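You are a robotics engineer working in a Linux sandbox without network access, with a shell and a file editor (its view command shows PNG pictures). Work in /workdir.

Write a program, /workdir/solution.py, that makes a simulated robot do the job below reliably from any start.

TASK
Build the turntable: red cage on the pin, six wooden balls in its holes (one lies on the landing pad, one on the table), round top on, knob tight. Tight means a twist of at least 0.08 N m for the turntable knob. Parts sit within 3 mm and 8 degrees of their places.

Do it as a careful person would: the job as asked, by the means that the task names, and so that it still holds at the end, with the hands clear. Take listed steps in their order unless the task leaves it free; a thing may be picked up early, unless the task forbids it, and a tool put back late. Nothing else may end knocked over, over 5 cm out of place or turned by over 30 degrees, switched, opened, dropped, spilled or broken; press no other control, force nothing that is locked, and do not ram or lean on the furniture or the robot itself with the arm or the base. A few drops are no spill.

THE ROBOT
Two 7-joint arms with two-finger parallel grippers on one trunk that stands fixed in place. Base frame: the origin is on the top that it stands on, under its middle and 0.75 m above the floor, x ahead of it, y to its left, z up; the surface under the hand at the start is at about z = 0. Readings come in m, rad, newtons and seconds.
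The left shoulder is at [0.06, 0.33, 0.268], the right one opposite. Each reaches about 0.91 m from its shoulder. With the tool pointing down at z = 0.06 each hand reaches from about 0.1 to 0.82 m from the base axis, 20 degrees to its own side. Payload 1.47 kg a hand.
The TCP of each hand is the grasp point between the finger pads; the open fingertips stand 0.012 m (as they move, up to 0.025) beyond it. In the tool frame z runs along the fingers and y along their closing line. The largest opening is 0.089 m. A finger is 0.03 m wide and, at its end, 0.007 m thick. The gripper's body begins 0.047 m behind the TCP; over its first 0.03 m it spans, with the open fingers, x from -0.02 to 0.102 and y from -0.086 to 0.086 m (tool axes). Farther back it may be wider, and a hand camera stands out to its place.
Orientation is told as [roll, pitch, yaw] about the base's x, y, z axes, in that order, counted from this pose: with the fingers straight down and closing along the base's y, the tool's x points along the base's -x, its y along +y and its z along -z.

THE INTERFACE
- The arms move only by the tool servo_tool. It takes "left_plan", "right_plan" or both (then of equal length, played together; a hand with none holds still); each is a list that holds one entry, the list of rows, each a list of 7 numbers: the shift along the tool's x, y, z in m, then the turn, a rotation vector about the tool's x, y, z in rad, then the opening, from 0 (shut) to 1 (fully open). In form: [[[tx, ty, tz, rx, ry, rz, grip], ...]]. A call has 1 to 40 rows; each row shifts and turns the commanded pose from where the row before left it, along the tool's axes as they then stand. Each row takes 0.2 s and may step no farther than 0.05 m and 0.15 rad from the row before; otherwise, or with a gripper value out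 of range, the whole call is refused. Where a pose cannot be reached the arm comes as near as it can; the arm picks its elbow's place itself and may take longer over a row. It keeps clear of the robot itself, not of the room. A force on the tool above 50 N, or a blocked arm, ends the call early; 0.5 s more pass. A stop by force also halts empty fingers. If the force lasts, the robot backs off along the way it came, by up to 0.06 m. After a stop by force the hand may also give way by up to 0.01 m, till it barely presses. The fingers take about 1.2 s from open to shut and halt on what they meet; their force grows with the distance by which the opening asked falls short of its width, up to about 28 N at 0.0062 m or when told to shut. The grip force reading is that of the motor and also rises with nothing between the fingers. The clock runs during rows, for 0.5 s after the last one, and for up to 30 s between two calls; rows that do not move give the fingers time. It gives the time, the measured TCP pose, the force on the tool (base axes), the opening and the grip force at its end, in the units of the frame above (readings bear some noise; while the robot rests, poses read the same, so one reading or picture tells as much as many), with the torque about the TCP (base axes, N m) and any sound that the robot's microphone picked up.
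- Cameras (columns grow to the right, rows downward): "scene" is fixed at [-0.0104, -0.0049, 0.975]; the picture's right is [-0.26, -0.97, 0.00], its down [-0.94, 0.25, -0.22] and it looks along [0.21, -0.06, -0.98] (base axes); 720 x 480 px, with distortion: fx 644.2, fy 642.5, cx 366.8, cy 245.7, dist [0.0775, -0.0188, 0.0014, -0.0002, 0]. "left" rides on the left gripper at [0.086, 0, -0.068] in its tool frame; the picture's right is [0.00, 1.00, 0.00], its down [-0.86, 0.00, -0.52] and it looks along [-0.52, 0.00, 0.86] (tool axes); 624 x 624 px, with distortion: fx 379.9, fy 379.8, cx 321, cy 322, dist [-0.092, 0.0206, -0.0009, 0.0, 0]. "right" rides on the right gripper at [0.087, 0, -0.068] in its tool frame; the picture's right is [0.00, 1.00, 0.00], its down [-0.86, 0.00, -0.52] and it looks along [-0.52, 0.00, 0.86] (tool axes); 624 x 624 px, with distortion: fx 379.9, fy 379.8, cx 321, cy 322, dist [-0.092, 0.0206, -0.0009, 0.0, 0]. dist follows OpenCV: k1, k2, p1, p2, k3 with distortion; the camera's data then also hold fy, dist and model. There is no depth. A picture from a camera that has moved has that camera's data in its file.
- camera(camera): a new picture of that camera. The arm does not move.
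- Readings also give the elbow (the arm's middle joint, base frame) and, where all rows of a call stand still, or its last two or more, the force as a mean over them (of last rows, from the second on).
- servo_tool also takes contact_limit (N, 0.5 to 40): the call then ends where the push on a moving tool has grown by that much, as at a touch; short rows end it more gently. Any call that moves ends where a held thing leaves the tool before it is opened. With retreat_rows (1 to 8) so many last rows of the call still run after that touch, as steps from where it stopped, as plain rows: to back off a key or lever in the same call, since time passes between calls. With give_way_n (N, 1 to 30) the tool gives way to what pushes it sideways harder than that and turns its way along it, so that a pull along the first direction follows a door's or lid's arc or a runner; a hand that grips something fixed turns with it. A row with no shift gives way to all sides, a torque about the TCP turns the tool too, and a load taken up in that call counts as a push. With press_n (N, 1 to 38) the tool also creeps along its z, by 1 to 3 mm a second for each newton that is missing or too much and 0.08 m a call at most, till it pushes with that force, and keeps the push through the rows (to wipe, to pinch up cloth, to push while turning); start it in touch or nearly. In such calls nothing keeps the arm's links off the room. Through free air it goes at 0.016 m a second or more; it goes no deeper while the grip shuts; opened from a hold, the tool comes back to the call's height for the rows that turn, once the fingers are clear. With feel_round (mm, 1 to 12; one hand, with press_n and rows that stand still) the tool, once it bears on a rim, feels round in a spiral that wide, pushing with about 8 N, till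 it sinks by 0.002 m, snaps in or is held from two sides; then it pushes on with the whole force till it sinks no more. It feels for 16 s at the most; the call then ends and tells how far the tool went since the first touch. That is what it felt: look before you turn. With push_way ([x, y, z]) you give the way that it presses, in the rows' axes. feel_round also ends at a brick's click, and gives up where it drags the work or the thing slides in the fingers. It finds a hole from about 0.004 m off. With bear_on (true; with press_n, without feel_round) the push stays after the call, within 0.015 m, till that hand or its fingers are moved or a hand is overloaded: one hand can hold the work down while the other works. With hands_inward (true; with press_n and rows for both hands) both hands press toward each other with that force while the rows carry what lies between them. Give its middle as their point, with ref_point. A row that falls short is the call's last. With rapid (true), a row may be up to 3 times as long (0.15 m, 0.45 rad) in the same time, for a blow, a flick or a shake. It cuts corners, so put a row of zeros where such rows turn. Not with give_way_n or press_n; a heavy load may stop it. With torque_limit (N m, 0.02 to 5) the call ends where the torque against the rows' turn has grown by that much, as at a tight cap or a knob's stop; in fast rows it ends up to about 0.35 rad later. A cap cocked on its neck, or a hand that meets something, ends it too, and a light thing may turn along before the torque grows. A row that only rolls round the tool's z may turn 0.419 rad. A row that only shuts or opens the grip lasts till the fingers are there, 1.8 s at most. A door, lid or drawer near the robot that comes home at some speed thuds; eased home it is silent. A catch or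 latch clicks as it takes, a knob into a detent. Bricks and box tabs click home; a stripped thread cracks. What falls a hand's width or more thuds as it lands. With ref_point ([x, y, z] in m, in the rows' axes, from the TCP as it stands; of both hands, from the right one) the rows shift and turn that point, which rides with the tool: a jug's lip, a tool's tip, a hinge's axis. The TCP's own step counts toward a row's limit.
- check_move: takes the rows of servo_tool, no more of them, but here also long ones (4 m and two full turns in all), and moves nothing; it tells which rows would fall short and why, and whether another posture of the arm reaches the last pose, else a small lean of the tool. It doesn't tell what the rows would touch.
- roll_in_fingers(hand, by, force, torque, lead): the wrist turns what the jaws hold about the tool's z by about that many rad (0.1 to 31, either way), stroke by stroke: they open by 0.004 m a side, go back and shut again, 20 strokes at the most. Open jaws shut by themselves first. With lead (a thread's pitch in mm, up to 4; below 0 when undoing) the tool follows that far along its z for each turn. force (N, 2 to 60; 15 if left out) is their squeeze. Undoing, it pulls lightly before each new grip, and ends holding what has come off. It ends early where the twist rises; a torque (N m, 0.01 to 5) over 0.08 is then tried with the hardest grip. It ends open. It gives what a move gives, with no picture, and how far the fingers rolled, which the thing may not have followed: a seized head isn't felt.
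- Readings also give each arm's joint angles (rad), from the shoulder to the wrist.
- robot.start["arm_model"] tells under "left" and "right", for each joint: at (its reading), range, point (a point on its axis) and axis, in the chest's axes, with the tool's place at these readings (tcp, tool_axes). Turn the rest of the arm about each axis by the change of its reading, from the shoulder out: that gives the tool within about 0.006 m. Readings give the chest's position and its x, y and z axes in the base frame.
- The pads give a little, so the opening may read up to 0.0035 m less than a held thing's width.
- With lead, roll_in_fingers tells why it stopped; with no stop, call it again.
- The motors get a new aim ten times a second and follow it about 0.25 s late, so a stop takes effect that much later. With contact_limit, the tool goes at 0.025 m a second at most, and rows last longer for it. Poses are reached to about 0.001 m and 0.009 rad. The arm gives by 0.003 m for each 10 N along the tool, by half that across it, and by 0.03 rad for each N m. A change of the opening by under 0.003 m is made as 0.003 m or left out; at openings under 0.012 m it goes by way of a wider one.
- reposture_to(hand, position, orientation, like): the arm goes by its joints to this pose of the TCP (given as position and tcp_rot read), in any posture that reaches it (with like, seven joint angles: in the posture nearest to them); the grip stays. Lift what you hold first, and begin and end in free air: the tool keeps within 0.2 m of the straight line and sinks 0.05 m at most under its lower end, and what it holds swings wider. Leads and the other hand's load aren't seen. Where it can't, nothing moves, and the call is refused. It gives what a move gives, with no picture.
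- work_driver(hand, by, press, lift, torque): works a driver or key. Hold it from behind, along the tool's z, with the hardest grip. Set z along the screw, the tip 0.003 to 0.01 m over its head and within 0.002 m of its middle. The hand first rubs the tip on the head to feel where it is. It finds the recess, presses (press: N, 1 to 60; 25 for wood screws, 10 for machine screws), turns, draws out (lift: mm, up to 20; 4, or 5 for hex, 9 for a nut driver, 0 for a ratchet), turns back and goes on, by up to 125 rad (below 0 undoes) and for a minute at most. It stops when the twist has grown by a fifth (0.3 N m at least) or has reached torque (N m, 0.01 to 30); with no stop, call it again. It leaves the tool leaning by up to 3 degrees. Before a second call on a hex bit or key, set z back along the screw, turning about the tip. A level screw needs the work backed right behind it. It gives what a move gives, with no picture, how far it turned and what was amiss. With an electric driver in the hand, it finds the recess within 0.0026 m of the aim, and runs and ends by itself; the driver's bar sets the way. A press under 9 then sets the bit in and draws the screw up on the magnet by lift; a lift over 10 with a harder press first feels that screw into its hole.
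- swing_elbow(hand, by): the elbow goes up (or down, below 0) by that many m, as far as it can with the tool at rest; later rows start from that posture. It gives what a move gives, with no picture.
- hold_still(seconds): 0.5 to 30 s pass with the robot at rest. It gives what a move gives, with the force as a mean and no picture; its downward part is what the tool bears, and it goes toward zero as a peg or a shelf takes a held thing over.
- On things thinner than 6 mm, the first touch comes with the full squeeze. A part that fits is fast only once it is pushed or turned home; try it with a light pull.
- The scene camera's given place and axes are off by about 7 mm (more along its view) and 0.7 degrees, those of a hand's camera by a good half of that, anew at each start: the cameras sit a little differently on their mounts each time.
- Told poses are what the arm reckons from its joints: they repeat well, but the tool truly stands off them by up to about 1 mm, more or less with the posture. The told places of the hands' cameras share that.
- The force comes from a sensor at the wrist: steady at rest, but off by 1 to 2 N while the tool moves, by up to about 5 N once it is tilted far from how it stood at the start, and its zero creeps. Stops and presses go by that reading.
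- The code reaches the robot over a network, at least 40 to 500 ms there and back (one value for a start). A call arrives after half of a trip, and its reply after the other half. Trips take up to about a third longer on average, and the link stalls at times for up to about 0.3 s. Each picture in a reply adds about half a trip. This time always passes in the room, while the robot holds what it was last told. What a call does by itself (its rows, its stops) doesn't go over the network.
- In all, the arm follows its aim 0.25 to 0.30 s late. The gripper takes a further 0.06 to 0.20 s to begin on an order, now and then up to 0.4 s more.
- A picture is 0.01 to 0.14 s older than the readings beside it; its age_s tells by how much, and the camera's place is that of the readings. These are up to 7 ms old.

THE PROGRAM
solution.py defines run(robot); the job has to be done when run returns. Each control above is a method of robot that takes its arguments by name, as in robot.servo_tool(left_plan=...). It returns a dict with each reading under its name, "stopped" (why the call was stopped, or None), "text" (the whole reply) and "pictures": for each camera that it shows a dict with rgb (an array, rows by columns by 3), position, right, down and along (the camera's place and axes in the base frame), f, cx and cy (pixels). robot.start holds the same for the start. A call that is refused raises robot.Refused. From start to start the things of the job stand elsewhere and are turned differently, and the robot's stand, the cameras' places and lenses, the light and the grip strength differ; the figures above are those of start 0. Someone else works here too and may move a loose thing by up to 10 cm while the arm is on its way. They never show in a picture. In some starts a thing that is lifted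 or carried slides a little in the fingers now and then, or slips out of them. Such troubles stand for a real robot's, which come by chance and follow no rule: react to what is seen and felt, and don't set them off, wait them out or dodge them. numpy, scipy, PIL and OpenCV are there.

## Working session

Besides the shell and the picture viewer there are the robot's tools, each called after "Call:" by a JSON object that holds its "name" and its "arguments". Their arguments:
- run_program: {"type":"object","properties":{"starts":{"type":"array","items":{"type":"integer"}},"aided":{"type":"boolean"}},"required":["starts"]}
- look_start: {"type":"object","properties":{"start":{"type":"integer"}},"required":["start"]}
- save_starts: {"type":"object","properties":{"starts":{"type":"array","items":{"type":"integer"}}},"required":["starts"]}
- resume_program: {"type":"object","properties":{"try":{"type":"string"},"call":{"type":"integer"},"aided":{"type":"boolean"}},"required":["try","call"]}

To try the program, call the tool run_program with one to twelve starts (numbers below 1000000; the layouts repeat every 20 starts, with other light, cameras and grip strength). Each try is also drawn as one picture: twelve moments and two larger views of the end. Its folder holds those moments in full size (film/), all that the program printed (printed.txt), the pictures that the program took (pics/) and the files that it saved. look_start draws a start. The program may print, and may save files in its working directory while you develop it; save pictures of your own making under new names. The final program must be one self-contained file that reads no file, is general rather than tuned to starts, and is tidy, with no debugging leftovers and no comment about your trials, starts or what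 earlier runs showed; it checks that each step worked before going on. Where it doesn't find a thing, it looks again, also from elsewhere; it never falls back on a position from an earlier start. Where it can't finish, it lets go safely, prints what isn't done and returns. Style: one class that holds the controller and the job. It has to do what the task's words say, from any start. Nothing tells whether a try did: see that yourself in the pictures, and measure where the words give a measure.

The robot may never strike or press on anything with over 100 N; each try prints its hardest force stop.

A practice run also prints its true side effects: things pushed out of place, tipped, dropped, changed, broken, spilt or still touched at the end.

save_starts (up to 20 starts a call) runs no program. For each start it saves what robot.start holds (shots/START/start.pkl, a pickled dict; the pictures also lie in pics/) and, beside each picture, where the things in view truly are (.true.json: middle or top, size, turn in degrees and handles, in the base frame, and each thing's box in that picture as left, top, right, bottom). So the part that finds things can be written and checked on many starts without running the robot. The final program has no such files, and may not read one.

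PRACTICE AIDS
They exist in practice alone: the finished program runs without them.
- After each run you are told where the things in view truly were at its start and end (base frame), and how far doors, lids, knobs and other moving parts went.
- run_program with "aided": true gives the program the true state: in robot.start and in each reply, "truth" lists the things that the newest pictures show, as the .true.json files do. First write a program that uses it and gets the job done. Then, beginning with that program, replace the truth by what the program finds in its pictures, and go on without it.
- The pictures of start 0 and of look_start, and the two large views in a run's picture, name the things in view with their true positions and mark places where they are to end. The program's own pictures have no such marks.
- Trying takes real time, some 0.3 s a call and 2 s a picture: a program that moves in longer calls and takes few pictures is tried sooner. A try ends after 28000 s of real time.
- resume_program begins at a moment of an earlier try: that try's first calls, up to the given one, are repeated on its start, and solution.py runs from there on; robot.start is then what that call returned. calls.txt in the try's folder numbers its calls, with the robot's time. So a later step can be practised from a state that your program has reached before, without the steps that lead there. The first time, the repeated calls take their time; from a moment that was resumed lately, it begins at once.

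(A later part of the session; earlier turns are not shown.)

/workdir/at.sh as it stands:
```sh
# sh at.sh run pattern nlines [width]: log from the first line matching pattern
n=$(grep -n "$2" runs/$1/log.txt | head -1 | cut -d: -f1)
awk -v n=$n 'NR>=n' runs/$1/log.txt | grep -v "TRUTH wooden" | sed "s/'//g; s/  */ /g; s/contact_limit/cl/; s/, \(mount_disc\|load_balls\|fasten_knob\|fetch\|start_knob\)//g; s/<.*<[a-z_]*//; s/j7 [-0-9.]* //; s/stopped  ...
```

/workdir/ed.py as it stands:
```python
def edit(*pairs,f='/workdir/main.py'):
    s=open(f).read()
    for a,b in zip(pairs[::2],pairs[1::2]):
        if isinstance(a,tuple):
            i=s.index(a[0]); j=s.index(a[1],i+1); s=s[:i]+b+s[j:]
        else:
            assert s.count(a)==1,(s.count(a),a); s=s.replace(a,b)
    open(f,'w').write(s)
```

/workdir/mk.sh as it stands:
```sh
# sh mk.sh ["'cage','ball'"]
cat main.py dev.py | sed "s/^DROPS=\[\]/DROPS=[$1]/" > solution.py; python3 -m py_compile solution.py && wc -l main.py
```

```bash
cd /workdir && python3 - <<'E'
from ed import edit
edit('''    pale = (red > 50) & (green > 0.68 * red) & (green < 1.03 * red) & (blue > 0.38 * red)
    return pale & ((blue < 0.86 * red) | (red > 240))
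''','''    pale = (red > 38) & (green > 0.67 * red) & (green < 1.03 * red) & (blue > 0.37 * red)
    glare = np.minimum(red, green) > 200
    return (pale & (blue < 0.86 * red)) | glare
''','"cage": 0.33, "top": 0.5','"cage": 0.33, "top": 0.55')
E
sh mk.sh; sh at.sh 021_start502 "PLAN left cage" 14; sh at.sh 022_start539 "PLAN left knob" 200 170 | grep -v "look\|pic\|CHECKFAIL" | cut -c1-175 | head -64
```

```text
1044 main.py
 PLAN left cage cost 3.25 yaw 0.00 lean 0.00
#48 t=62.1 l [0.3111 0.098 0.2506] [0.0 0.0 -0.002] F [0.1 -0.1 0.0] Tz 0.01 w 0.0421 0.0 [grasp] 
#49 t=70.0 l [0.311 0.0977 0.0786] [0.002 0.002 -0.002] F [0.0 0.0 0.2] Tz 0.0 w 0.0421 0.0 [grasp] {cl: 4} 
#50 pic 14 left snap
#51 t=73.5 l [0.3106 0.0981 0.0396] [0.002 0.002 -0.002] F [0.0 0.1 0.0] Tz 0.01 w 0.0421 0.1 [steer grasp] {cl: 4} 
#52 t=74.9 l [0.3106 0.0981 0.0398] [0.002 0.002 -0.002] F [-0.1 -0.1 0.3] Tz 0.01 w 0.0276 27.6 [grip grasp] 
 GRASP cage True
#54 t=76.7 l [0.3104 0.0792 0.1339] [0.002 0.002 -0.002] F [-0.4 0.0 -0.1] Tz 0.0 w 0.0 21.9 [carry lower_on_pin] STOP r5: the held thing left the tool; the commanded pose is now the measure
#55 t=77.6 l [0.3104 0.0792 0.1339] [0.002 0.002 -0.002] F [-0.1 0.1 0.3] Tz 0.01 w 0.0 21.9 [grip still_held carry] 
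 LOST!
#57 t=80.3 l [0.3127 -0.1058 0.1724] [0.004 -0.3 -0.383] F [0.2 0.1 0.3] Tz -0.02 w 0.0883 0.1 [look spot seated] 
#58 pic 15 left snap
#60 t=82.4 l [0.2871 -0.1679 0.1723] [0.0 -0.298 -0.382] F [-0.2 0.3 0.1] Tz 0.01 w 0.0883 0.1 [look spot seated] 
#61 pic 16 left snap
 PLAN left knob cost 0.06 yaw 0.00 lean 0.00
#329 t=667.9 l [0.2846 -0.1182 0.2499] [-0.002 -0.002 0.002] F [0.6 -0.4 0.4] Tz -0.01 w 0.0422 0.1 [grasp] 
#330 t=676.0 l [0.2851 -0.1183 0.0737] [0.0 0.0 0.002] F [0.6 -0.4 0.1] Tz 0.0 w 0.0422 0.0 [grasp] {cl: 4} 
#332 t=679.7 l [0.2851 -0.1185 0.0327] [0.0 0.0 0.002] F [0.4 -0.3 0.2] Tz 0.0 w 0.0422 0.0 [steer grasp] {cl: 4} 
#333 t=681.2 l [0.2851 -0.1185 0.0328] [0.0 0.0 0.002] F [0.3 -0.1 0.4] Tz 0.0 w 0.0275 27.9 [grip grasp] 
 GRASP knob True
#335 t=690.0 l [0.2107 -0.2412 0.1284] [0.002 -0.002 -2.618] F [0.5 -0.4 0.0] Tz 0.0 w 0.0275 27.8 [carry lower_on_pin] 
#336 t=690.9 l [0.2109 -0.241 0.1285] [0.002 -0.002 -2.618] F [0.6 -0.3 -0.1] Tz 0.0 w 0.0275 27.9 [carry lower_on_pin] 
 TRUTH turntable knob [0.21 -0.241 0.108] 38.0 0
 HELD knob slid [-0.5 0.7 0.7] [-0. -0.] err [ 0.8 -0.9 -1. ] tilt 0
#338 t=692.7 l [0.2118 -0.2412 0.1245] [0.002 -0.002 -2.618] F [0.6 -0.2 0.0] Tz 0.0 w 0.0275 27.2 [steer lower_on_pin] {cl: 4} 
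#339 t=693.7 l [0.212 -0.2409 0.1195] [0.002 -0.002 -2.618] F [0.5 -0.4 -0.1] Tz -0.01 w 0.0275 28.3 [steer lower_on_pin] {cl: 4} 
#340 t=696.0 l [0.2111 -0.2406 0.1109] [0.002 -0.002 -2.62] F [-0.2 0.0 0.3] Tz -0.01 w 0.0275 27.5 [lower_on_pin] {cl: 3} STOP r8: touch
#341 t=696.9 l [0.2111 -0.2406 0.1109] [0.002 -0.002 -2.62] F [-0.1 0.0 -0.1] Tz -0.01 w 0.0275 27.4 [grip still_held lower_on_pin] 
#342 t=702.2 l [0.2122 -0.2427 0.1113] [0.007 -0.003 1.136] F [-0.7 4.6 5.1] Tz 0.01 w 0.0275 27.7 [stroke] {torque_limit: 0.1 press_n: (3.4)} 
#343 t=703.9 l [0.2124 -0.2426 0.1112] [0.007 -0.003 1.136] F [0.5 -0.3 0.1] Tz -0.01 w 0.0349 0.1 [grip release] 
#344 t=705.2 l [0.2122 -0.243 0.1701] [0.0 0.004 1.136] F [0.6 -0.3 0.0] Tz -0.01 w 0.0349 0.1 [release] 
 TRUTH turntable knob [0.21 -0.24 0.09] -106.0 0
 SEEN knob 0.2 [ 0.2118 -0.2412 0.0896 0. 0. 0. ] 0.53 err [ 1.8 -1.2 -0.4] tilt 0
 SEATED knob True [ 0.2116 -0.2417 0.0385] 
#357 t=732.7 l [0.212 -0.2413 0.1369] [0.002 -0.003 -2.522] F [0.6 -0.4 0.0] Tz -0.01 w 0.0419 0.0 [run_down] 
#358 t=734.8 l [0.2114 -0.2418 0.1064] [0.0 -0.003 -2.522] F [0.5 -0.2 0.1] Tz 0.0 w 0.0419 0.0 [steer run_down] {cl: 4} 
#359 t=736.6 l [0.2112 -0.2417 0.1065] [0.002 -0.003 -2.522] F [0.4 0.1 0.1] Tz 0.0 w 0.0275 10.7 [grip run_down] 
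#360 t=742.3 l [0.2118 -0.2416 0.1061] [0.005 -0.003 1.134] F [0.2 2.5 3.7] Tz 0.01 w 0.0275 10.7 [stroke run_down] {torque_limit: 0.1 press_n: (3.1)} 
#361 t=744.1 l [0.2119 -0.2412 0.1056] [0.005 -0.003 1.133] F [0.6 -0.2 0.1] Tz -0.01 w 0.0422 0.1 [grip run_down] 
#362 t=749.1 l [0.2113 -0.2423 0.1091] [0.002 -0.004 -2.518] F [0.7 -0.3 0.1] Tz 0.0 w 0.0422 0.0 [steer run_down] 
#363 t=750.2 l [0.2121 -0.2411 0.1066] [0.002 -0.004 -2.52] F [0.4 -0.2 0.0] Tz -0.01 w 0.0422 0.2 [steer run_down] {cl: 4} 
#364 t=752.1 l [0.2118 -0.241 0.1067] [0.002 -0.004 -2.52] F [0.2 0.1 0.0] Tz -0.01 w 0.0282 11.0 [grip run_down] 
#365 t=757.4 l [0.2114 -0.2411 0.106] [-0.002 -0.002 1.138] F [0.4 1.4 3.1] Tz 0.01 w 0.0282 11.0 [stroke run_down] {torque_limit: 0.1 press_n: (3.0)} 
#366 t=758.7 l [0.2117 -0.2414 0.1046] [-0.002 -0.002 1.136] F [0.6 -0.4 -0.2] Tz -0.01 w 0.0419 0.1 [grip run_down] 
#367 t=763.8 l [0.2114 -0.2416 0.1107] [-0.002 0.001 -2.52] F [0.8 -0.2 0.0] Tz 0.0 w 0.0419 0.2 [steer run_down] 
#368 t=764.9 l [0.2112 -0.2416 0.1072] [-0.002 0.001 -2.52] F [0.4 -0.3 -0.3] Tz -0.01 w 0.0419 0.0 [steer run_down] {cl: 4} 
#369 t=766.8 l [0.2113 -0.2417 0.1073] [-0.005 0.0 -2.52] F [-0.5 2.0 0.8] Tz 0.0 w 0.0275 10.5 [grip run_down] 
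#370 t=772.1 l [0.2114 -0.241 0.1065] [0.0 -0.004 1.135] F [0.1 1.2 3.4] Tz 0.01 w 0.0275 10.8 [stroke run_down] {torque_limit: 0.1 press_n: (2.7)} 
#371 t=773.4 l [0.2122 -0.2414 0.1054] [0.0 -0.004 1.135] F [0.7 -0.1 0.0] Tz 0.0 w 0.0422 0.1 [grip run_down] 
#372 t=778.4 l [0.212 -0.2413 0.1119] [0.004 -0.003 -2.52] F [0.3 -0.2 0.0] Tz -0.01 w 0.0422 0.0 [steer run_down] 
#373 t=779.5 l [0.211 -0.242 0.1068] [0.002 -0.003 -2.522] F [0.7 0.1 0.2] Tz -0.01 w 0.0422 0.0 [steer run_down] {cl: 4} 
#374 t=781.4 l [0.2113 -0.2415 0.107] [0.002 -0.005 -2.524] F [-0.7 -0.5 0.0] Tz -0.02 w 0.0275 10.5 [grip run_down] 
#375 t=786.7 l [0.2119 -0.2411 0.1062] [0.002 -0.005 1.138] F [0.5 1.5 3.4] Tz 0.01 w 0.0275 10.5 [stroke run_down] {torque_limit: 0.1 press_n: (3.2)} 
#376 t=788.0 l [0.2113 -0.2416 0.1054] [0.002 -0.005 1.138] F [0.6 0.0 0.1] Tz 0.0 w 0.0419 0.0 [grip run_down] 
#377 t=793.1 l [0.2117 -0.2419 0.1119] [0.0 -0.002 -2.522] F [0.6 -0.2 -0.1] Tz -0.01 w 0.0419 0.1 [steer run_down] 
#378 t=794.2 l [0.2112 -0.2417 0.1066] [0.0 -0.002 -2.524] F [0.6 -0.4 -0.2] Tz -0.01 w 0.0419 0.0 [steer run_down] {cl: 4} 
#379 t=796.0 l [0.211 -0.2415 0.1066] [0.0 -0.002 -2.524] F [0.5 0.1 0.0] Tz 0.0 w 0.0282 10.3 [grip run_down] 
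#380 t=801.3 l [0.2116 -0.2411 0.1062] [0.002 -0.003 1.138] F [1.5 1.6 3.1] Tz 0.02 w 0.0282 11.7 [stroke run_down] {torque_limit: 0.1 press_n: (2.8)} 
#381 t=802.6 l [0.2117 -0.2415 0.1055] [0.002 -0.003 1.138] F [0.6 0.0 0.0] Tz 0.0 w 0.0419 0.0 [grip run_down] 
#382 t=807.7 l [0.2109 -0.2414 0.1117] [0.002 -0.001 -2.518] F [0.5 -0.3 0.0] Tz 0.0 w 0.0419 0.2 [steer run_down] 
#383 t=808.9 l [0.2123 -0.2415 0.1066] [0.0 -0.001 -2.52] F [0.7 -0.3 0.1] Tz 0.0 w 0.0419 0.0 [steer run_down] {cl: 4} 
#384 t=810.7 l [0.2121 -0.2415 0.1067] [-0.003 0.0 -2.52] F [-0.1 0.8 0.3] Tz -0.01 w 0.0282 10.7 [grip run_down] 
#385 t=816.0 l [0.2115 -0.2415 0.1059] [0.002 0.004 1.135] F [-1.6 -0.2 2.8] Tz 0.01 w 0.0282 11.2 [stroke run_down] {torque_limit: 0.1 press_n: (3.1)} 
#386 t=817.3 l [0.212 -0.2415 0.1042] [0.002 0.004 1.143] F [0.8 -0.1 0.2] Tz 0.0 w 0.0422 0.0 [grip run_down] 
#387 t=822.4 l [0.2126 -0.2415 0.1105] [-0.004 0.0 -2.521] F [0.6 0.0 0.2] Tz -0.01 w 0.0422 0.1 [steer run_down] 
#388 t=823.5 l [0.2112 -0.2418 0.1071] [-0.004 0.0 -2.521] F [0.6 -0.3 0.2] Tz -0.01 w 0.0422 0.0 [steer run_down] {cl: 4} 
#389 t=825.4 l [0.2112 -0.2417 0.1072] [-0.004 0.0 -2.521] F [0.7 -0.1 0.3] Tz -0.01 w 0.0275 10.6 [grip run_down] 
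#390 t=830.7 l [0.2114 -0.2414 0.1068] [-0.003 -0.003 1.14] F [1.5 2.7 4.7] Tz 0.02 w 0.0275 10.7 [stroke run_down] {torque_limit: 0.1 press_n: (3.2)} 
#391 t=832.4 l [0.2113 -0.2412 0.1068] [-0.003 -0.002 1.14] F [0.6 -0.1 0.1] Tz 0.0 w 0.0419 0.1 [grip run_down] 
#392 t=837.5 l [0.2113 -0.2418 0.1094] [0.0 0.0 -2.52] F [0.8 -0.2 -0.1] Tz 0.0 w 0.0419 0.0 [steer run_down] 
#393 t=838.6 l [0.2112 -0.2418 0.1068] [0.0 0.0 -2.522] F [0.3 -0.2 0.0] Tz 0.0 w 0.0419 0.1 [steer run_down] {cl: 4} 
#394 t=840.4 l [0.2112 -0.2416 0.1067] [0.0 0.0 -2.522] F [0.2 0.1 0.0] Tz 0.0 w 0.0282 10.5 [grip run_down] 
#395 t=845.7 l [0.2113 -0.2414 0.1061] [-0.002 0.0 1.14] F [0.6 0.6 2.7] Tz 0.01 w 0.0282 10.9 [stroke run_down] {torque_limit: 0.1 press_n: (3.0)} 
#396 t=847.0 l [0.2113 -0.2411 0.1051] [-0.002 0.0 1.14] F [0.7 -0.1 0.3] Tz -0.01 w 0.0419 0.0 [grip run_down] 
#397 t=852.1 l [0.211 -0.2415 0.1117] [0.0 -0.002 -2.52] F [0.6 -0.2 0.0] Tz -0.01 w 0.0419 0.0 [steer run_down] 
#398 t=853.2 l [0.2121 -0.2416 0.1064] [0.0 -0.002 -2.52] F [0.7 -0.2 0.3] Tz 0.0 w 0.0419 0.0 [steer run_down] {cl: 4} 
#399 t=855.0 l [0.2121 -0.2418 0.1067] [-0.005 -0.002 -2.522] F [-0.2 2.2 1.2] Tz -0.01 w 0.0282 11.1 [grip run_down] 
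#400 t=860.3 l [0.2113 -0.2418 0.1061] [0.002 0.004 1.14] F [-0.9 0.4 4.2] Tz 0.01 w 0.0282 10.9 [stroke run_down] {torque_limit: 0.1 press_n: (3.3)} 
```

Call:
{"name": "run_program", "arguments": {"starts": [541,543,544,545,548,549,550,551,552,554,555,556], "aided": true}}

```text
start 541: the program ran to its end; ended at 713 s after 387 calls; force stops 0; side effects: none; picture: runs/023_start541/film.png
truly, at the start (base frame, m): ball cage middle [0.31, 0.098, 0.013], turned -78.0 degrees; wooden ball middle [0.262, 0.008, 0.014], turned -90.0 degrees; wooden ball middle [0.262, -0.036, 0.014], turned -90.0 degrees; wooden ball middle [0.31, 0.008, 0.014], turned 90.0 degrees; wooden ball middle [0.31, -0.036, 0.014], turned 90.0 degrees; wooden ball middle [0.513, 0.028, 0.028], turned -91.0 degrees; wooden ball middle [0.312, 0.245, 0.01], turned 88.0 degrees; round top middle [0.251, -0.322, 0.016], turned -55.0 degrees; turntable knob middle [0.387, -0.013, 0.012], turned 10.0 degrees; right arrow key middle [0.446, 0.252, 0.104], slid to -0.0 (shut 0.0, open 0.002); down arrow key middle [0.435, 0.269, 0.104], slid to -0.0 (shut 0.0, open 0.002); up arrow key middle [0.423, 0.286, 0.104], slid to -0.0 (shut 0.0, open 0.002); right shift key middle [0.458, 0.275, 0.104], slid to -0.0 (shut 0.0, open 0.002); left arrow key middle [0.411, 0.303, 0.104], slid to -0.0 (shut 0.0, open 0.002); slash key middle [0.44, 0.301, 0.104], slid to -0.0 (shut 0.0, open 0.002); enter key middle [0.479, 0.285, 0.104], slid to -0.0 (shut 0.0, open 0.002)
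truly, at the end (base frame, m): ball cage middle [0.31, -0.139, 0.047], turned -69.0 degrees; round top middle [0.31, -0.14, 0.066], turned -36.0 degrees; turntable knob middle [0.31, -0.14, 0.084], turned -119.0 degrees; right arrow key middle [0.446, 0.252, 0.104], slid to -0.0 (shut 0.0, open 0.002); right shift key middle [0.458, 0.275, 0.104], slid to -0.0 (shut 0.0, open 0.002); enter key middle [0.479, 0.285, 0.104], slid to -0.0 (shut 0.0, open 0.002); F key middle [0.396, 0.403, 0.104], slid to -0.0 (shut 0.0, open 0.002); U key middle [0.441, 0.378, 0.104], slid to -0.0 (shut 0.0, open 0.002); left bracket key middle [0.479, 0.323, 0.104], slid to -0.0 (shut 0.0, open 0.002); Y key middle [0.432, 0.392, 0.104], slid to -0.0 (shut 0.0, open 0.002); right bracket key middle [0.489, 0.31, 0.104], slid to -0.0 (shut 0.0, open 0.002); T key middle [0.422, 0.405, 0.104], slid to -0.0 (shut 0.0, open 0.002); backslash key middle [0.501, 0.293, 0.104], slid to -0.0 (shut 0.0, open 0.002); 9 key middle [0.474, 0.371, 0.104], slid to -0.0 (shut 0.0, open 0.002); 0 key middle [0.484, 0.357, 0.104], slid to -0.0 (shut 0.0, open 0.002); 8 key middle [0.465, 0.384, 0.104], slid to -0.0 (shut 0.0, open 0.002)
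truly, parts that move: right arrow key slides from 0 (shut) to 2 (open) mm: -0 at the start, -0 to -0 on the way, -0 at the end; down arrow key slides from 0 (shut) to 2 (open) mm: -0 at the start, -0 to -0 on the way, -0 at the end; up arrow key slides from 0 (shut) to 2 (open) mm: -0 at the start, -0 to -0 on the way, -0 at the end; right shift key slides from 0 (shut) to 2 (open) mm: -0 at the start, -0 to -0 on the way, -0 at the end; left arrow key slides from 0 (shut) to 2 (open) mm: -0 at the start, -0 to -0 on the way, -0 at the end; slash key slides from 0 (shut) to 2 (open) mm: -0 at the start, -0 to -0 on the way, -0 at the end; enter key slides from 0 (shut) to 2 (open) mm: -0 at the start, -0 to -0 on the way, -0 at the end; space key slides from 0 (shut) to 2 (open) mm: -0 at the start, -0 to -0 on the way, -0 at the end
The turntable is built.

start 543: the program ran to its end; ended at 855 s after 418 calls; force stops 0; side effects: none; picture: runs/023_start543/film.png
truly, at the start (base frame, m): ball cage middle [0.31, 0.098, 0.013], turned -78.0 degrees; wooden ball middle [0.262, 0.008, 0.014], turned -90.0 degrees; wooden ball middle [0.262, -0.036, 0.014], turned -90.0 degrees; wooden ball middle [0.31, 0.008, 0.014], turned 90.0 degrees; wooden ball middle [0.31, -0.036, 0.014], turned 90.0 degrees; wooden ball middle [0.487, 0.01, 0.028], turned -89.0 degrees; wooden ball middle [0.348, 0.242, 0.01], turned 100.0 degrees; round top middle [0.291, -0.297, 0.019], turned -77.0 degrees; turntable knob middle [0.36, -0.014, 0.012], turned -90.0 degrees; down arrow key middle [0.435, 0.269, 0.104], slid to -0.0 (shut 0.0, open 0.002); up arrow key middle [0.423, 0.286, 0.104], slid to -0.0 (shut 0.0, open 0.002); right arrow key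 middle [0.446, 0.252, 0.104], slid to -0.0 (shut 0.0, open 0.002); left arrow key middle [0.411, 0.303, 0.104], slid to -0.0 (shut 0.0, open 0.002); right shift key middle [0.458, 0.275, 0.104], slid to -0.0 (shut 0.0, open 0.002); slash key middle [0.44, 0.301, 0.104], slid to -0.0 (shut 0.0, open 0.002); full stop key middle [0.43, 0.315, 0.104], slid to -0.0 (shut 0.0, open 0.002)
truly, at the end (base frame, m): ball cage middle [0.309, -0.141, 0.047], turned -79.0 degrees; round top middle [0.31, -0.141, 0.066], turned -67.0 degrees; turntable knob middle [0.31, -0.141, 0.084], turned 149.0 degrees; left arrow key middle [0.411, 0.303, 0.104], slid to -0.0 (shut 0.0, open 0.002); up arrow key middle [0.423, 0.286, 0.104], slid to -0.0 (shut 0.0, open 0.002); space key middle [0.375, 0.355, 0.104], slid to -0.0 (shut 0.0, open 0.002); down arrow key middle [0.435, 0.269, 0.104], slid to -0.0 (shut 0.0, open 0.002); right arrow key middle [0.446, 0.252, 0.104], slid to -0.0 (shut 0.0, open 0.002); comma key middle [0.421, 0.328, 0.104], slid to -0.0 (shut 0.0, open 0.002); full stop key middle [0.43, 0.315, 0.104], slid to -0.0 (shut 0.0, open 0.002); slash key middle [0.44, 0.301, 0.104], slid to -0.0 (shut 0.0, open 0.002); right shift key middle [0.458, 0.275, 0.104], slid to -0.0 (shut 0.0, open 0.002); L key middle [0.444, 0.334, 0.104], slid to -0.0 (shut 0.0, open 0.002); K key middle [0.435, 0.348, 0.104], slid to -0.0 (shut 0.0, open 0.002); semicolon key middle [0.454, 0.321, 0.104], slid to -0.0 (shut 0.0, open 0.002); apostrophe key middle [0.463, 0.307, 0.104], slid to -0.0 (shut 0.0, open 0.002)
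truly, parts that move: down arrow key slides from 0 (shut) to 2 (open) mm: -0 at the start, -0 to -0 on the way, -0 at the end; up arrow key slides from 0 (shut) to 2 (open) mm: -0 at the start, -0 to -0 on the way, -0 at the end; right arrow key slides from 0 (shut) to 2 (open) mm: -0 at the start, -0 to -0 on the way, -0 at the end; left arrow key slides from 0 (shut) to 2 (open) mm: -0 at the start, -0 to -0 on the way, -0 at the end; right shift key slides from 0 (shut) to 2 (open) mm: -0 at the start, -0 to -0 on the way, -0 at the end; slash key slides from 0 (shut) to 2 (open) mm: -0 at the start, -0 to -0 on the way, -0 at the end; full stop key slides from 0 (shut) to 2 (open) mm: -0 at the start, -0 to -0 on the way, -0 at the end; space key slides from 0 (shut) to 2 (open) mm: -0 at the start, -0 to -0 on the way, -0 at the end
The turntable is built.

start 544: the program ran to its end; ended at 725 s after 373 calls; force stops 0; side effects: none; picture: runs/023_start544/film.png
truly, at the start (base frame, m): ball cage middle [0.31, 0.098, 0.013], turned -78.0 degrees; wooden ball middle [0.262, 0.008, 0.014], turned -90.0 degrees; wooden ball middle [0.262, -0.036, 0.014], turned -90.0 degrees; wooden ball middle [0.31, 0.008, 0.014], turned 90.0 degrees; wooden ball middle [0.31, -0.036, 0.014], turned 90.0 degrees; wooden ball middle [0.494, 0.013, 0.028], turned -91.0 degrees; wooden ball middle [0.348, 0.231, 0.01], turned 99.0 degrees; round top middle [0.294, -0.31, 0.019], turned -56.0 degrees; turntable knob middle [0.36, -0.014, 0.012], turned -90.0 degrees; right arrow key middle [0.446, 0.252, 0.104], slid to -0.0 (shut 0.0, open 0.002); down arrow key middle [0.435, 0.269, 0.104], slid to -0.0 (shut 0.0, open 0.002); right shift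 key middle [0.458, 0.275, 0.104], slid to -0.0 (shut 0.0, open 0.002); up arrow key middle [0.423, 0.286, 0.104], slid to -0.0 (shut 0.0, open 0.002); enter key middle [0.479, 0.285, 0.104], slid to -0.0 (shut 0.0, open 0.002); slash key middle [0.44, 0.301, 0.104], slid to -0.0 (shut 0.0, open 0.002); left arrow key middle [0.411, 0.303, 0.104], slid to -0.0 (shut 0.0, open 0.002)
truly, at the end (base frame, m): ball cage middle [0.31, -0.141, 0.047], turned -58.0 degrees; round top middle [0.311, -0.141, 0.066], turned -36.0 degrees; turntable knob middle [0.31, -0.141, 0.084], turned 140.0 degrees; left arrow key middle [0.411, 0.303, 0.104], slid to -0.0 (shut 0.0, open 0.002); up arrow key middle [0.423, 0.286, 0.104], slid to -0.0 (shut 0.0, open 0.002); down arrow key middle [0.435, 0.269, 0.104], slid to -0.0 (shut 0.0, open 0.002); right arrow key middle [0.446, 0.252, 0.104], slid to -0.0 (shut 0.0, open 0.002); comma key middle [0.421, 0.328, 0.104], slid to -0.0 (shut 0.0, open 0.002); full stop key middle [0.43, 0.315, 0.104], slid to -0.0 (shut 0.0, open 0.002); slash key middle [0.44, 0.301, 0.104], slid to -0.0 (shut 0.0, open 0.002); right shift key middle [0.458, 0.275, 0.104], slid to -0.0 (shut 0.0, open 0.002); fn key middle [0.327, 0.423, 0.104], slid to -0.0 (shut 0.0, open 0.002); carrying handle middle [0.377, 0.292, 0.043], turned to 0.0 degrees (shut 0.0, open 90.0); ctrl key middle [0.315, 0.44, 0.104], slid to -0.0 (shut 0.0, open 0.002); left shift key middle [0.338, 0.446, 0.104], slid to -0.0 (shut 0.0, open 0.002); yellow ball middle [0.282, -0.555, 0.019], turned -90.0 degrees
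truly, parts that move: right arrow key slides from 0 (shut) to 2 (open) mm: -0 at the start, -0 to -0 on the way, -0 at the end; down arrow key slides from 0 (shut) to 2 (open) mm: -0 at the start, -0 to -0 on the way, -0 at the end; right shift key slides from 0 (shut) to 2 (open) mm: -0 at the start, -0 to -0 on the way, -0 at the end; up arrow key slides from 0 (shut) to 2 (open) mm: -0 at the start, -0 to -0 on the way, -0 at the end; enter key slides from 0 (shut) to 2 (open) mm: -0 at the start, -0 to -0 on the way, -0 at the end; slash key slides from 0 (shut) to 2 (open) mm: -0 at the start, -0 to -0 on the way, -0 at the end; left arrow key slides from 0 (shut) to 2 (open) mm: -0 at the start, -0 to -0 on the way, -0 at the end; space key slides from 0 (shut) to 2 (open) mm: -0 at the start, -0 to -0 on the way, -0 at the end
The turntable is built.

start 545: the program ran to its end; ended at 729 s after 376 calls; force stops 0; side effects: none; picture: runs/023_start545/film.png
truly, at the start (base frame, m): ball cage middle [0.31, 0.098, 0.013], turned -78.0 degrees; wooden ball middle [0.262, 0.008, 0.014], turned -90.0 degrees; wooden ball middle [0.262, -0.036, 0.014], turned -90.0 degrees; wooden ball middle [0.31, 0.008, 0.014], turned 90.0 degrees; wooden ball middle [0.31, -0.036, 0.014], turned 90.0 degrees; wooden ball middle [0.494, -0.012, 0.028], turned -88.0 degrees; wooden ball middle [0.356, 0.214, 0.01], turned 112.0 degrees; round top middle [0.236, -0.31, 0.015], turned -177.0 degrees; turntable knob middle [0.36, -0.014, 0.012], turned -90.0 degrees; right arrow key middle [0.446, 0.252, 0.104], slid to -0.0 (shut 0.0, open 0.002); down arrow key middle [0.435, 0.269, 0.104], slid to -0.0 (shut 0.0, open 0.002); right shift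 key middle [0.458, 0.275, 0.104], slid to -0.0 (shut 0.0, open 0.002); up arrow key middle [0.423, 0.286, 0.104], slid to -0.0 (shut 0.0, open 0.002); enter key middle [0.479, 0.285, 0.104], slid to -0.0 (shut 0.0, open 0.002); slash key middle [0.44, 0.301, 0.104], slid to -0.0 (shut 0.0, open 0.002); apostrophe key middle [0.463, 0.307, 0.104], slid to -0.0 (shut 0.0, open 0.002)
truly, at the end (base frame, m): round top middle [0.309, -0.14, 0.066], turned -158.0 degrees; turntable knob middle [0.31, -0.141, 0.084], turned 139.0 degrees; left arrow key middle [0.411, 0.303, 0.104], slid to -0.0 (shut 0.0, open 0.002); up arrow key middle [0.423, 0.286, 0.104], slid to -0.0 (shut 0.0, open 0.002); space key middle [0.375, 0.355, 0.104], slid to -0.0 (shut 0.0, open 0.002); down arrow key middle [0.435, 0.269, 0.104], slid to -0.0 (shut 0.0, open 0.002); alt key middle [0.339, 0.406, 0.104], slid to -0.0 (shut 0.0, open 0.002); fn key middle [0.327, 0.423, 0.104], slid to -0.0 (shut 0.0, open 0.002); carrying handle middle [0.377, 0.292, 0.043], turned to 0.0 degrees (shut 0.0, open 90.0); Z key middle [0.354, 0.424, 0.104], slid to -0.0 (shut 0.0, open 0.002); ctrl key middle [0.315, 0.44, 0.104], slid to -0.0 (shut 0.0, open 0.002); left shift key middle [0.338, 0.446, 0.104], slid to -0.0 (shut 0.0, open 0.002); yellow ball middle [0.282, -0.555, 0.019], turned -90.0 degrees; green ball middle [0.289, -0.537, 0.019], turned 90.0 degrees; red ball middle [0.3, -0.563, 0.019], turned 90.0 degrees; blue ball middle [0.308, -0.545, 0.019], turned 90.0 degrees
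truly, parts that move: right arrow key slides from 0 (shut) to 2 (open) mm: -0 at the start, -0 to -0 on the way, -0 at the end; down arrow key slides from 0 (shut) to 2 (open) mm: -0 at the start, -0 to -0 on the way, -0 at the end; right shift key slides from 0 (shut) to 2 (open) mm: -0 at the start, -0 to -0 on the way, -0 at the end; up arrow key slides from 0 (shut) to 2 (open) mm: -0 at the start, -0 to -0 on the way, -0 at the end; enter key slides from 0 (shut) to 2 (open) mm: -0 at the start, -0 to -0 on the way, -0 at the end; slash key slides from 0 (shut) to 2 (open) mm: -0 at the start, -0 to -0 on the way, -0 at the end; apostrophe key slides from 0 (shut) to 2 (open) mm: -0 at the start, -0 to -0 on the way, -0 at the end; left arrow key slides from 0 (shut) to 2 (open) mm: -0 at the start, -0 to -0 on the way, -0 at the end
The turntable is built.

start 548: the program ran to its end; ended at 850 s after 370 calls; force stops 0; side effects: none; picture: runs/023_start548/film.png
truly, at the start (base frame, m): ball cage middle [0.26, 0.048, 0.013], turned -78.0 degrees; wooden ball middle [0.212, -0.042, 0.014], turned -90.0 degrees; wooden ball middle [0.212, -0.086, 0.014], turned -90.0 degrees; wooden ball middle [0.26, -0.042, 0.014], turned 90.0 degrees; wooden ball middle [0.26, -0.086, 0.014], turned 90.0 degrees; wooden ball middle [0.423, -0.009, 0.028], turned -89.0 degrees; wooden ball middle [0.271, 0.174, 0.01], turned 89.0 degrees; round top middle [0.229, -0.338, 0.019], turned 46.0 degrees; turntable knob middle [0.309, -0.087, 0.012], turned 73.0 degrees; cardboard ball run middle [0.51, -0.234, 0.105], turned -89.0 degrees; right arrow key middle [0.396, 0.202, 0.104], slid to -0.0 (shut 0.0, open 0.002); down arrow key middle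 [0.384, 0.219, 0.104], slid to -0.0 (shut 0.0, open 0.002); right shift key middle [0.408, 0.225, 0.104], slid to -0.0 (shut 0.0, open 0.002); up arrow key middle [0.373, 0.236, 0.104], slid to -0.0 (shut 0.0, open 0.002); enter key middle [0.429, 0.235, 0.104], slid to -0.0 (shut 0.0, open 0.002); slash key middle [0.39, 0.251, 0.104], slid to -0.0 (shut 0.0, open 0.002)
truly, at the end (base frame, m): ball cage middle [0.261, -0.19, 0.047], turned -69.0 degrees; round top middle [0.26, -0.19, 0.066], turned 74.0 degrees; turntable knob middle [0.261, -0.191, 0.084], turned -66.0 degrees; left arrow key middle [0.361, 0.253, 0.104], slid to -0.0 (shut 0.0, open 0.002); space key middle [0.325, 0.305, 0.104], slid to -0.0 (shut 0.0, open 0.002); up arrow key middle [0.373, 0.236, 0.104], slid to -0.0 (shut 0.0, open 0.002); comma key middle [0.371, 0.278, 0.104], slid to -0.0 (shut 0.0, open 0.002); N key middle [0.352, 0.306, 0.104], slid to -0.0 (shut 0.0, open 0.002); full stop key middle [0.38, 0.265, 0.104], slid to -0.0 (shut 0.0, open 0.002); down arrow key middle [0.384, 0.219, 0.104], slid to -0.0 (shut 0.0, open 0.002); B key middle [0.342, 0.319, 0.104], slid to -0.0 (shut 0.0, open 0.002); slash key middle [0.39, 0.251, 0.104], slid to -0.0 (shut 0.0, open 0.002); V key middle [0.333, 0.333, 0.104], slid to -0.0 (shut 0.0, open 0.002); J key middle [0.375, 0.312, 0.104], slid to -0.0 (shut 0.0, open 0.002); right arrow key middle [0.396, 0.202, 0.104], slid to -0.0 (shut 0.0, open 0.002); L key middle [0.394, 0.284, 0.104], slid to -0.0 (shut 0.0, open 0.002)
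truly, parts that move: right arrow key slides from 0 (shut) to 2 (open) mm: -0 at the start, -0 to -0 on the way, -0 at the end; down arrow key slides from 0 (shut) to 2 (open) mm: -0 at the start, -0 to -0 on the way, -0 at the end; right shift key slides from 0 (shut) to 2 (open) mm: -0 at the start, -0 to -0 on the way, -0 at the end; up arrow key slides from 0 (shut) to 2 (open) mm: -0 at the start, -0 to -0 on the way, -0 at the end; enter key slides from 0 (shut) to 2 (open) mm: -0 at the start, -0 to -0 on the way, -0 at the end; slash key slides from 0 (shut) to 2 (open) mm: -0 at the start, -0 to -0 on the way, -0 at the end; left arrow key slides from 0 (shut) to 2 (open) mm: -0 at the start, -0 to -0 on the way, -0 at the end; space key slides from 0 (shut) to 2 (open) mm: -0 at the start, -0 to -0 on the way, -0 at the end
The turntable is built.

start 549: the program ran to its end; ended at 708 s after 386 calls; force stops 0; side effects: none; picture: runs/023_start549/film.png
truly, at the start (base frame, m): ball cage middle [0.31, 0.098, 0.013], turned -78.0 degrees; wooden ball middle [0.262, 0.008, 0.014], turned -90.0 degrees; wooden ball middle [0.262, -0.036, 0.014], turned -90.0 degrees; wooden ball middle [0.31, 0.008, 0.014], turned 90.0 degrees; wooden ball middle [0.31, -0.036, 0.014], turned 90.0 degrees; wooden ball middle [0.507, 0.017, 0.028], turned -92.0 degrees; wooden ball middle [0.302, 0.195, 0.01], turned 81.0 degrees; round top middle [0.22, -0.276, 0.012], turned -101.0 degrees; turntable knob middle [0.386, -0.034, 0.012], turned -179.0 degrees; right arrow key middle [0.446, 0.252, 0.104], slid to -0.0 (shut 0.0, open 0.002); down arrow key middle [0.435, 0.269, 0.104], slid to -0.0 (shut 0.0, open 0.002); right shift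 key middle [0.458, 0.275, 0.104], slid to -0.0 (shut 0.0, open 0.002); up arrow key middle [0.423, 0.286, 0.104], slid to -0.0 (shut 0.0, open 0.002); enter key middle [0.479, 0.285, 0.104], slid to -0.0 (shut 0.0, open 0.002); slash key middle [0.44, 0.301, 0.104], slid to -0.0 (shut 0.0, open 0.002); left arrow key middle [0.411, 0.303, 0.104], slid to -0.0 (shut 0.0, open 0.002)
truly, at the end (base frame, m): ball cage middle [0.31, -0.141, 0.047], turned -69.0 degrees; round top middle [0.31, -0.14, 0.066], turned -92.0 degrees; turntable knob middle [0.31, -0.141, 0.084], turned 58.0 degrees; left arrow key middle [0.411, 0.303, 0.104], slid to -0.0 (shut 0.0, open 0.002); up arrow key middle [0.423, 0.286, 0.104], slid to -0.0 (shut 0.0, open 0.002); space key middle [0.375, 0.355, 0.104], slid to -0.0 (shut 0.0, open 0.002); down arrow key middle [0.435, 0.269, 0.104], slid to -0.0 (shut 0.0, open 0.002); right arrow key middle [0.446, 0.252, 0.104], slid to -0.0 (shut 0.0, open 0.002); comma key middle [0.421, 0.328, 0.104], slid to -0.0 (shut 0.0, open 0.002); full stop key middle [0.43, 0.315, 0.104], slid to -0.0 (shut 0.0, open 0.002); M key middle [0.411, 0.342, 0.104], slid to -0.0 (shut 0.0, open 0.002); slash key middle [0.44, 0.301, 0.104], slid to -0.0 (shut 0.0, open 0.002); N key middle [0.402, 0.356, 0.104], slid to -0.0 (shut 0.0, open 0.002); B key middle [0.392, 0.369, 0.104], slid to -0.0 (shut 0.0, open 0.002); right shift key middle [0.458, 0.275, 0.104], slid to -0.0 (shut 0.0, open 0.002); V key middle [0.383, 0.383, 0.104], slid to -0.0 (shut 0.0, open 0.002)
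truly, parts that move: right arrow key slides from 0 (shut) to 2 (open) mm: -0 at the start, -0 to -0 on the way, -0 at the end; down arrow key slides from 0 (shut) to 2 (open) mm: -0 at the start, -0 to -0 on the way, -0 at the end; right shift key slides from 0 (shut) to 2 (open) mm: -0 at the start, -0 to -0 on the way, -0 at the end; up arrow key slides from 0 (shut) to 2 (open) mm: -0 at the start, -0 to -0 on the way, -0 at the end; enter key slides from 0 (shut) to 2 (open) mm: -0 at the start, -0 to -0 on the way, -0 at the end; slash key slides from 0 (shut) to 2 (open) mm: -0 at the start, -0 to -0 on the way, -0 at the end; left arrow key slides from 0 (shut) to 2 (open) mm: -0 at the start, -0 to -0 on the way, -0 at the end; space key slides from 0 (shut) to 2 (open) mm: -0 at the start, -0 to -0 on the way, -0 at the end
The turntable is built.

start 550: the program ran to its end; ended at 761 s after 379 calls; force stops 0; side effects: none; picture: runs/023_start550/film.png
truly, at the start (base frame, m): ball cage middle [0.31, 0.098, 0.013], turned -78.0 degrees; wooden ball middle [0.262, 0.008, 0.014], turned -90.0 degrees; wooden ball middle [0.262, -0.036, 0.014], turned -90.0 degrees; wooden ball middle [0.31, 0.008, 0.014], turned 90.0 degrees; wooden ball middle [0.31, -0.036, 0.014], turned 90.0 degrees; wooden ball middle [0.478, 0.034, 0.028], turned -91.0 degrees; wooden ball middle [0.353, 0.195, 0.01], turned 88.0 degrees; round top middle [0.218, -0.275, 0.012], turned -14.0 degrees; turntable knob middle [0.375, -0.005, 0.012], turned 175.0 degrees; right arrow key middle [0.446, 0.252, 0.104], slid to -0.0 (shut 0.0, open 0.002); down arrow key middle [0.435, 0.269, 0.104], slid to -0.0 (shut 0.0, open 0.002); right shift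 key middle [0.458, 0.275, 0.104], slid to -0.0 (shut 0.0, open 0.002); enter key middle [0.479, 0.285, 0.104], slid to -0.0 (shut 0.0, open 0.002); up arrow key middle [0.423, 0.286, 0.104], slid to -0.0 (shut 0.0, open 0.002); backslash key middle [0.501, 0.293, 0.104], slid to -0.0 (shut 0.0, open 0.002); slash key middle [0.44, 0.301, 0.104], slid to -0.0 (shut 0.0, open 0.002)
truly, at the end (base frame, m): round top middle [0.31, -0.14, 0.066], turned -3.0 degrees; turntable knob middle [0.31, -0.14, 0.084], turned 45.0 degrees; left arrow key middle [0.411, 0.303, 0.104], slid to -0.0 (shut 0.0, open 0.002); space key middle [0.375, 0.355, 0.104], slid to -0.0 (shut 0.0, open 0.002); right arrow key middle [0.446, 0.252, 0.104], slid to -0.0 (shut 0.0, open 0.002); right shift key middle [0.458, 0.275, 0.104], slid to -0.0 (shut 0.0, open 0.002); alt key middle [0.339, 0.406, 0.104], slid to -0.0 (shut 0.0, open 0.002); semicolon key middle [0.454, 0.321, 0.104], slid to -0.0 (shut 0.0, open 0.002); apostrophe key middle [0.463, 0.307, 0.104], slid to -0.0 (shut 0.0, open 0.002); enter key middle [0.479, 0.285, 0.104], slid to -0.0 (shut 0.0, open 0.002); fn key middle [0.327, 0.423, 0.104], slid to -0.0 (shut 0.0, open 0.002); carrying handle middle [0.377, 0.292, 0.043], turned to 0.0 degrees (shut 0.0, open 90.0); Z key middle [0.354, 0.424, 0.104], slid to -0.0 (shut 0.0, open 0.002); P key middle [0.47, 0.337, 0.104], slid to -0.0 (shut 0.0, open 0.002); left bracket key middle [0.479, 0.323, 0.104], slid to -0.0 (shut 0.0, open 0.002); ctrl key middle [0.315, 0.44, 0.104], slid to -0.0 (shut 0.0, open 0.002)
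truly, parts that move: right arrow key slides from 0 (shut) to 2 (open) mm: -0 at the start, -0 to -0 on the way, -0 at the end; down arrow key slides from 0 (shut) to 2 (open) mm: -0 at the start, -0 to -0 on the way, -0 at the end; right shift key slides from 0 (shut) to 2 (open) mm: -0 at the start, -0 to -0 on the way, -0 at the end; enter key slides from 0 (shut) to 2 (open) mm: -0 at the start, -0 to -0 on the way, -0 at the end; up arrow key slides from 0 (shut) to 2 (open) mm: -0 at the start, -0 to -0 on the way, -0 at the end; backslash key slides from 0 (shut) to 2 (open) mm: -0 at the start, -0 to -0 on the way, -0 at the end; slash key slides from 0 (shut) to 2 (open) mm: -0 at the start, -0 to -0 on the way, -0 at the end; left arrow key slides from 0 (shut) to 2 (open) mm: -0 at the start, -0 to -0 on the way, -0 at the end
The turntable is built.

start 551: the program ran to its end; ended at 764 s after 386 calls; force stops 0; side effects: none; picture: runs/023_start551/film.png
truly, at the start (base frame, m): ball cage middle [0.26, 0.048, 0.013], turned -78.0 degrees; wooden ball middle [0.212, -0.042, 0.014], turned -90.0 degrees; wooden ball middle [0.212, -0.086, 0.014], turned -90.0 degrees; wooden ball middle [0.26, -0.042, 0.014], turned 90.0 degrees; wooden ball middle [0.26, -0.086, 0.014], turned 90.0 degrees; wooden ball middle [0.44, -0.063, 0.028], turned -84.0 degrees; wooden ball middle [0.271, 0.165, 0.01], turned 57.0 degrees; round top middle [0.292, -0.399, 0.016], turned 12.0 degrees; turntable knob middle [0.31, -0.064, 0.012], turned -90.0 degrees; right arrow key middle [0.396, 0.202, 0.104], slid to -0.0 (shut 0.0, open 0.002); down arrow key middle [0.384, 0.219, 0.104], slid to -0.0 (shut 0.0, open 0.002); right shift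 key middle [0.408, 0.225, 0.104], slid to -0.0 (shut 0.0, open 0.002); up arrow key middle [0.373, 0.236, 0.104], slid to -0.0 (shut 0.0, open 0.002); enter key middle [0.429, 0.235, 0.104], slid to -0.0 (shut 0.0, open 0.002); slash key middle [0.39, 0.251, 0.104], slid to -0.0 (shut 0.0, open 0.002); left arrow key middle [0.361, 0.253, 0.104], slid to -0.0 (shut 0.0, open 0.002)
truly, at the end (base frame, m): round top middle [0.261, -0.19, 0.066], turned 73.0 degrees; turntable knob middle [0.261, -0.191, 0.084], turned 129.0 degrees; left arrow key middle [0.361, 0.253, 0.104], slid to -0.0 (shut 0.0, open 0.002); space key middle [0.325, 0.305, 0.104], slid to -0.0 (shut 0.0, open 0.002); up arrow key middle [0.373, 0.236, 0.104], slid to -0.0 (shut 0.0, open 0.002); M key middle [0.361, 0.292, 0.104], slid to -0.0 (shut 0.0, open 0.002); comma key middle [0.371, 0.278, 0.104], slid to -0.0 (shut 0.0, open 0.002); N key middle [0.352, 0.306, 0.104], slid to -0.0 (shut 0.0, open 0.002); full stop key middle [0.38, 0.265, 0.104], slid to -0.0 (shut 0.0, open 0.002); down arrow key middle [0.384, 0.219, 0.104], slid to -0.0 (shut 0.0, open 0.002); B key middle [0.342, 0.319, 0.104], slid to -0.0 (shut 0.0, open 0.002); slash key middle [0.39, 0.251, 0.104], slid to -0.0 (shut 0.0, open 0.002); V key middle [0.332, 0.333, 0.104], slid to -0.0 (shut 0.0, open 0.002); J key middle [0.375, 0.312, 0.104], slid to -0.0 (shut 0.0, open 0.002); right arrow key middle [0.396, 0.202, 0.104], slid to -0.0 (shut 0.0, open 0.002); H key middle [0.365, 0.325, 0.104], slid to -0.0 (shut 0.0, open 0.002)
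truly, parts that move: right arrow key slides from 0 (shut) to 2 (open) mm: -0 at the start, -0 to -0 on the way, -0 at the end; down arrow key slides from 0 (shut) to 2 (open) mm: -0 at the start, -0 to -0 on the way, -0 at the end; right shift key slides from 0 (shut) to 2 (open) mm: -0 at the start, -0 to -0 on the way, -0 at the end; up arrow key slides from 0 (shut) to 2 (open) mm: -0 at the start, -0 to -0 on the way, -0 at the end; enter key slides from 0 (shut) to 2 (open) mm: -0 at the start, -0 to -0 on the way, -0 at the end; slash key slides from 0 (shut) to 2 (open) mm: -0 at the start, -0 to -0 on the way, -0 at the end; left arrow key slides from 0 (shut) to 2 (open) mm: -0 at the start, -0 to -0 on the way, -0 at the end; space key slides from 0 (shut) to 2 (open) mm: -0 at the start, -0 to -0 on the way, -0 at the end
The turntable is built.

start 552: the program ran to its end; ended at 709 s after 371 calls; force stops 0; side effects: none; picture: runs/023_start552/film.png
truly, at the start (base frame, m): ball cage middle [0.31, 0.098, 0.013], turned -78.0 degrees; wooden ball middle [0.262, 0.008, 0.014], turned -90.0 degrees; wooden ball middle [0.262, -0.036, 0.014], turned -90.0 degrees; wooden ball middle [0.31, 0.008, 0.014], turned 90.0 degrees; wooden ball middle [0.31, -0.036, 0.014], turned 90.0 degrees; wooden ball middle [0.519, 0.017, 0.028], turned -95.0 degrees; wooden ball middle [0.32, 0.214, 0.01], turned 76.0 degrees; round top middle [0.314, -0.358, 0.015], turned -37.0 degrees; turntable knob middle [0.36, -0.014, 0.012], turned -90.0 degrees; right arrow key middle [0.446, 0.252, 0.104], slid to -0.0 (shut 0.0, open 0.002); down arrow key middle [0.435, 0.269, 0.104], slid to -0.0 (shut 0.0, open 0.002); right shift key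 middle [0.458, 0.275, 0.104], slid to -0.0 (shut 0.0, open 0.002); up arrow key middle [0.423, 0.286, 0.104], slid to -0.0 (shut 0.0, open 0.002); enter key middle [0.479, 0.285, 0.104], slid to -0.0 (shut 0.0, open 0.002); slash key middle [0.44, 0.301, 0.104], slid to -0.0 (shut 0.0, open 0.002); left arrow key middle [0.411, 0.303, 0.104], slid to -0.0 (shut 0.0, open 0.002)
truly, at the end (base frame, m): round top middle [0.309, -0.14, 0.066], turned -12.0 degrees; turntable knob middle [0.31, -0.14, 0.084], turned 139.0 degrees; left arrow key middle [0.411, 0.303, 0.104], slid to -0.0 (shut 0.0, open 0.002); up arrow key middle [0.423, 0.286, 0.104], slid to -0.0 (shut 0.0, open 0.002); space key middle [0.375, 0.355, 0.104], slid to -0.0 (shut 0.0, open 0.002); down arrow key middle [0.435, 0.269, 0.104], slid to -0.0 (shut 0.0, open 0.002); right arrow key middle [0.446, 0.252, 0.104], slid to -0.0 (shut 0.0, open 0.002); comma key middle [0.421, 0.328, 0.104], slid to -0.0 (shut 0.0, open 0.002); full stop key middle [0.43, 0.315, 0.104], slid to -0.0 (shut 0.0, open 0.002); M key middle [0.411, 0.342, 0.104], slid to -0.0 (shut 0.0, open 0.002); slash key middle [0.44, 0.301, 0.104], slid to -0.0 (shut 0.0, open 0.002); N key middle [0.402, 0.356, 0.104], slid to -0.0 (shut 0.0, open 0.002); B key middle [0.392, 0.369, 0.104], slid to -0.0 (shut 0.0, open 0.002); right shift key middle [0.458, 0.275, 0.104], slid to -0.0 (shut 0.0, open 0.002); V key middle [0.383, 0.383, 0.104], slid to -0.0 (shut 0.0, open 0.002); L key middle [0.444, 0.334, 0.104], slid to -0.0 (shut 0.0, open 0.002)
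truly, parts that move: right arrow key slides from 0 (shut) to 2 (open) mm: -0 at the start, -0 to -0 on the way, -0 at the end; down arrow key slides from 0 (shut) to 2 (open) mm: -0 at the start, -0 to -0 on the way, -0 at the end; right shift key slides from 0 (shut) to 2 (open) mm: -0 at the start, -0 to -0 on the way, -0 at the end; up arrow key slides from 0 (shut) to 2 (open) mm: -0 at the start, -0 to -0 on the way, -0 at the end; enter key slides from 0 (shut) to 2 (open) mm: -0 at the start, -0 to -0 on the way, -0 at the end; slash key slides from 0 (shut) to 2 (open) mm: -0 at the start, -0 to -0 on the way, -0 at the end; left arrow key slides from 0 (shut) to 2 (open) mm: -0 at the start, -0 to -0 on the way, -0 at the end; space key slides from 0 (shut) to 2 (open) mm: -0 at the start, -0 to -0 on the way, -0 at the end
The turntable is built.

start 554: the program ran to its end; ended at 800 s after 375 calls; force stops 0; side effects: none; picture: runs/023_start554/film.png
truly, at the start (base frame, m): ball cage middle [0.31, 0.098, 0.013], turned -78.0 degrees; wooden ball middle [0.262, 0.008, 0.014], turned -90.0 degrees; wooden ball middle [0.262, -0.036, 0.014], turned -90.0 degrees; wooden ball middle [0.31, 0.008, 0.014], turned 90.0 degrees; wooden ball middle [0.31, -0.036, 0.014], turned 90.0 degrees; wooden ball middle [0.467, 0.049, 0.028], turned -89.0 degrees; wooden ball middle [0.336, 0.245, 0.01], turned 72.0 degrees; round top middle [0.322, -0.311, 0.019], turned 61.0 degrees; turntable knob middle [0.36, -0.014, 0.012], turned -90.0 degrees; right arrow key middle [0.446, 0.252, 0.104], slid to -0.0 (shut 0.0, open 0.002); down arrow key middle [0.435, 0.269, 0.104], slid to -0.0 (shut 0.0, open 0.002); right shift key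 middle [0.458, 0.275, 0.104], slid to -0.0 (shut 0.0, open 0.002); up arrow key middle [0.423, 0.286, 0.104], slid to -0.0 (shut 0.0, open 0.002); enter key middle [0.479, 0.285, 0.104], slid to -0.0 (shut 0.0, open 0.002); slash key middle [0.44, 0.301, 0.104], slid to -0.0 (shut 0.0, open 0.002); left arrow key middle [0.411, 0.303, 0.104], slid to -0.0 (shut 0.0, open 0.002)
truly, at the end (base frame, m): ball cage middle [0.311, -0.14, 0.047], turned -79.0 degrees; round top middle [0.31, -0.14, 0.066], turned 79.0 degrees; turntable knob middle [0.31, -0.14, 0.084], turned 139.0 degrees; fn key middle [0.327, 0.423, 0.104], slid to -0.0 (shut 0.0, open 0.002); carrying handle middle [0.377, 0.292, 0.043], turned to 0.0 degrees (shut 0.0, open 90.0); ctrl key middle [0.315, 0.44, 0.104], slid to -0.0 (shut 0.0, open 0.002); left shift key middle [0.338, 0.446, 0.104], slid to -0.0 (shut 0.0, open 0.002); caps key middle [0.355, 0.462, 0.104], slid to -0.0 (shut 0.0, open 0.002); yellow ball middle [0.282, -0.555, 0.019], turned -90.0 degrees; green ball middle [0.289, -0.537, 0.019], turned 90.0 degrees; red ball middle [0.3, -0.563, 0.019], turned 90.0 degrees; blue ball middle [0.308, -0.545, 0.019], turned 90.0 degrees; tab key middle [0.372, 0.477, 0.104], slid to -0.0 (shut 0.0, open 0.002); ball dish middle [0.295, -0.55, 0.018], turned -90.0 degrees; esc key middle [0.388, 0.494, 0.104], slid to -0.0 (shut 0.0, open 0.002); craft stick middle [0.245, -0.45, 0.001], turned -78.0 degrees
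truly, parts that move: right arrow key slides from 0 (shut) to 2 (open) mm: -0 at the start, -0 to -0 on the way, -0 at the end; down arrow key slides from 0 (shut) to 2 (open) mm: -0 at the start, -0 to -0 on the way, -0 at the end; right shift key slides from 0 (shut) to 2 (open) mm: -0 at the start, -0 to -0 on the way, -0 at the end; up arrow key slides from 0 (shut) to 2 (open) mm: -0 at the start, -0 to -0 on the way, -0 at the end; enter key slides from 0 (shut) to 2 (open) mm: -0 at the start, -0 to -0 on the way, -0 at the end; slash key slides from 0 (shut) to 2 (open) mm: -0 at the start, -0 to -0 on the way, -0 at the end; left arrow key slides from 0 (shut) to 2 (open) mm: -0 at the start, -0 to -0 on the way, -0 at the end; space key slides from 0 (shut) to 2 (open) mm: -0 at the start, -0 to -0 on the way, -0 at the end
The turntable is built.

start 555: the program ran to its end; ended at 781 s after 365 calls; force stops 0; side effects: none; picture: runs/023_start555/film.png
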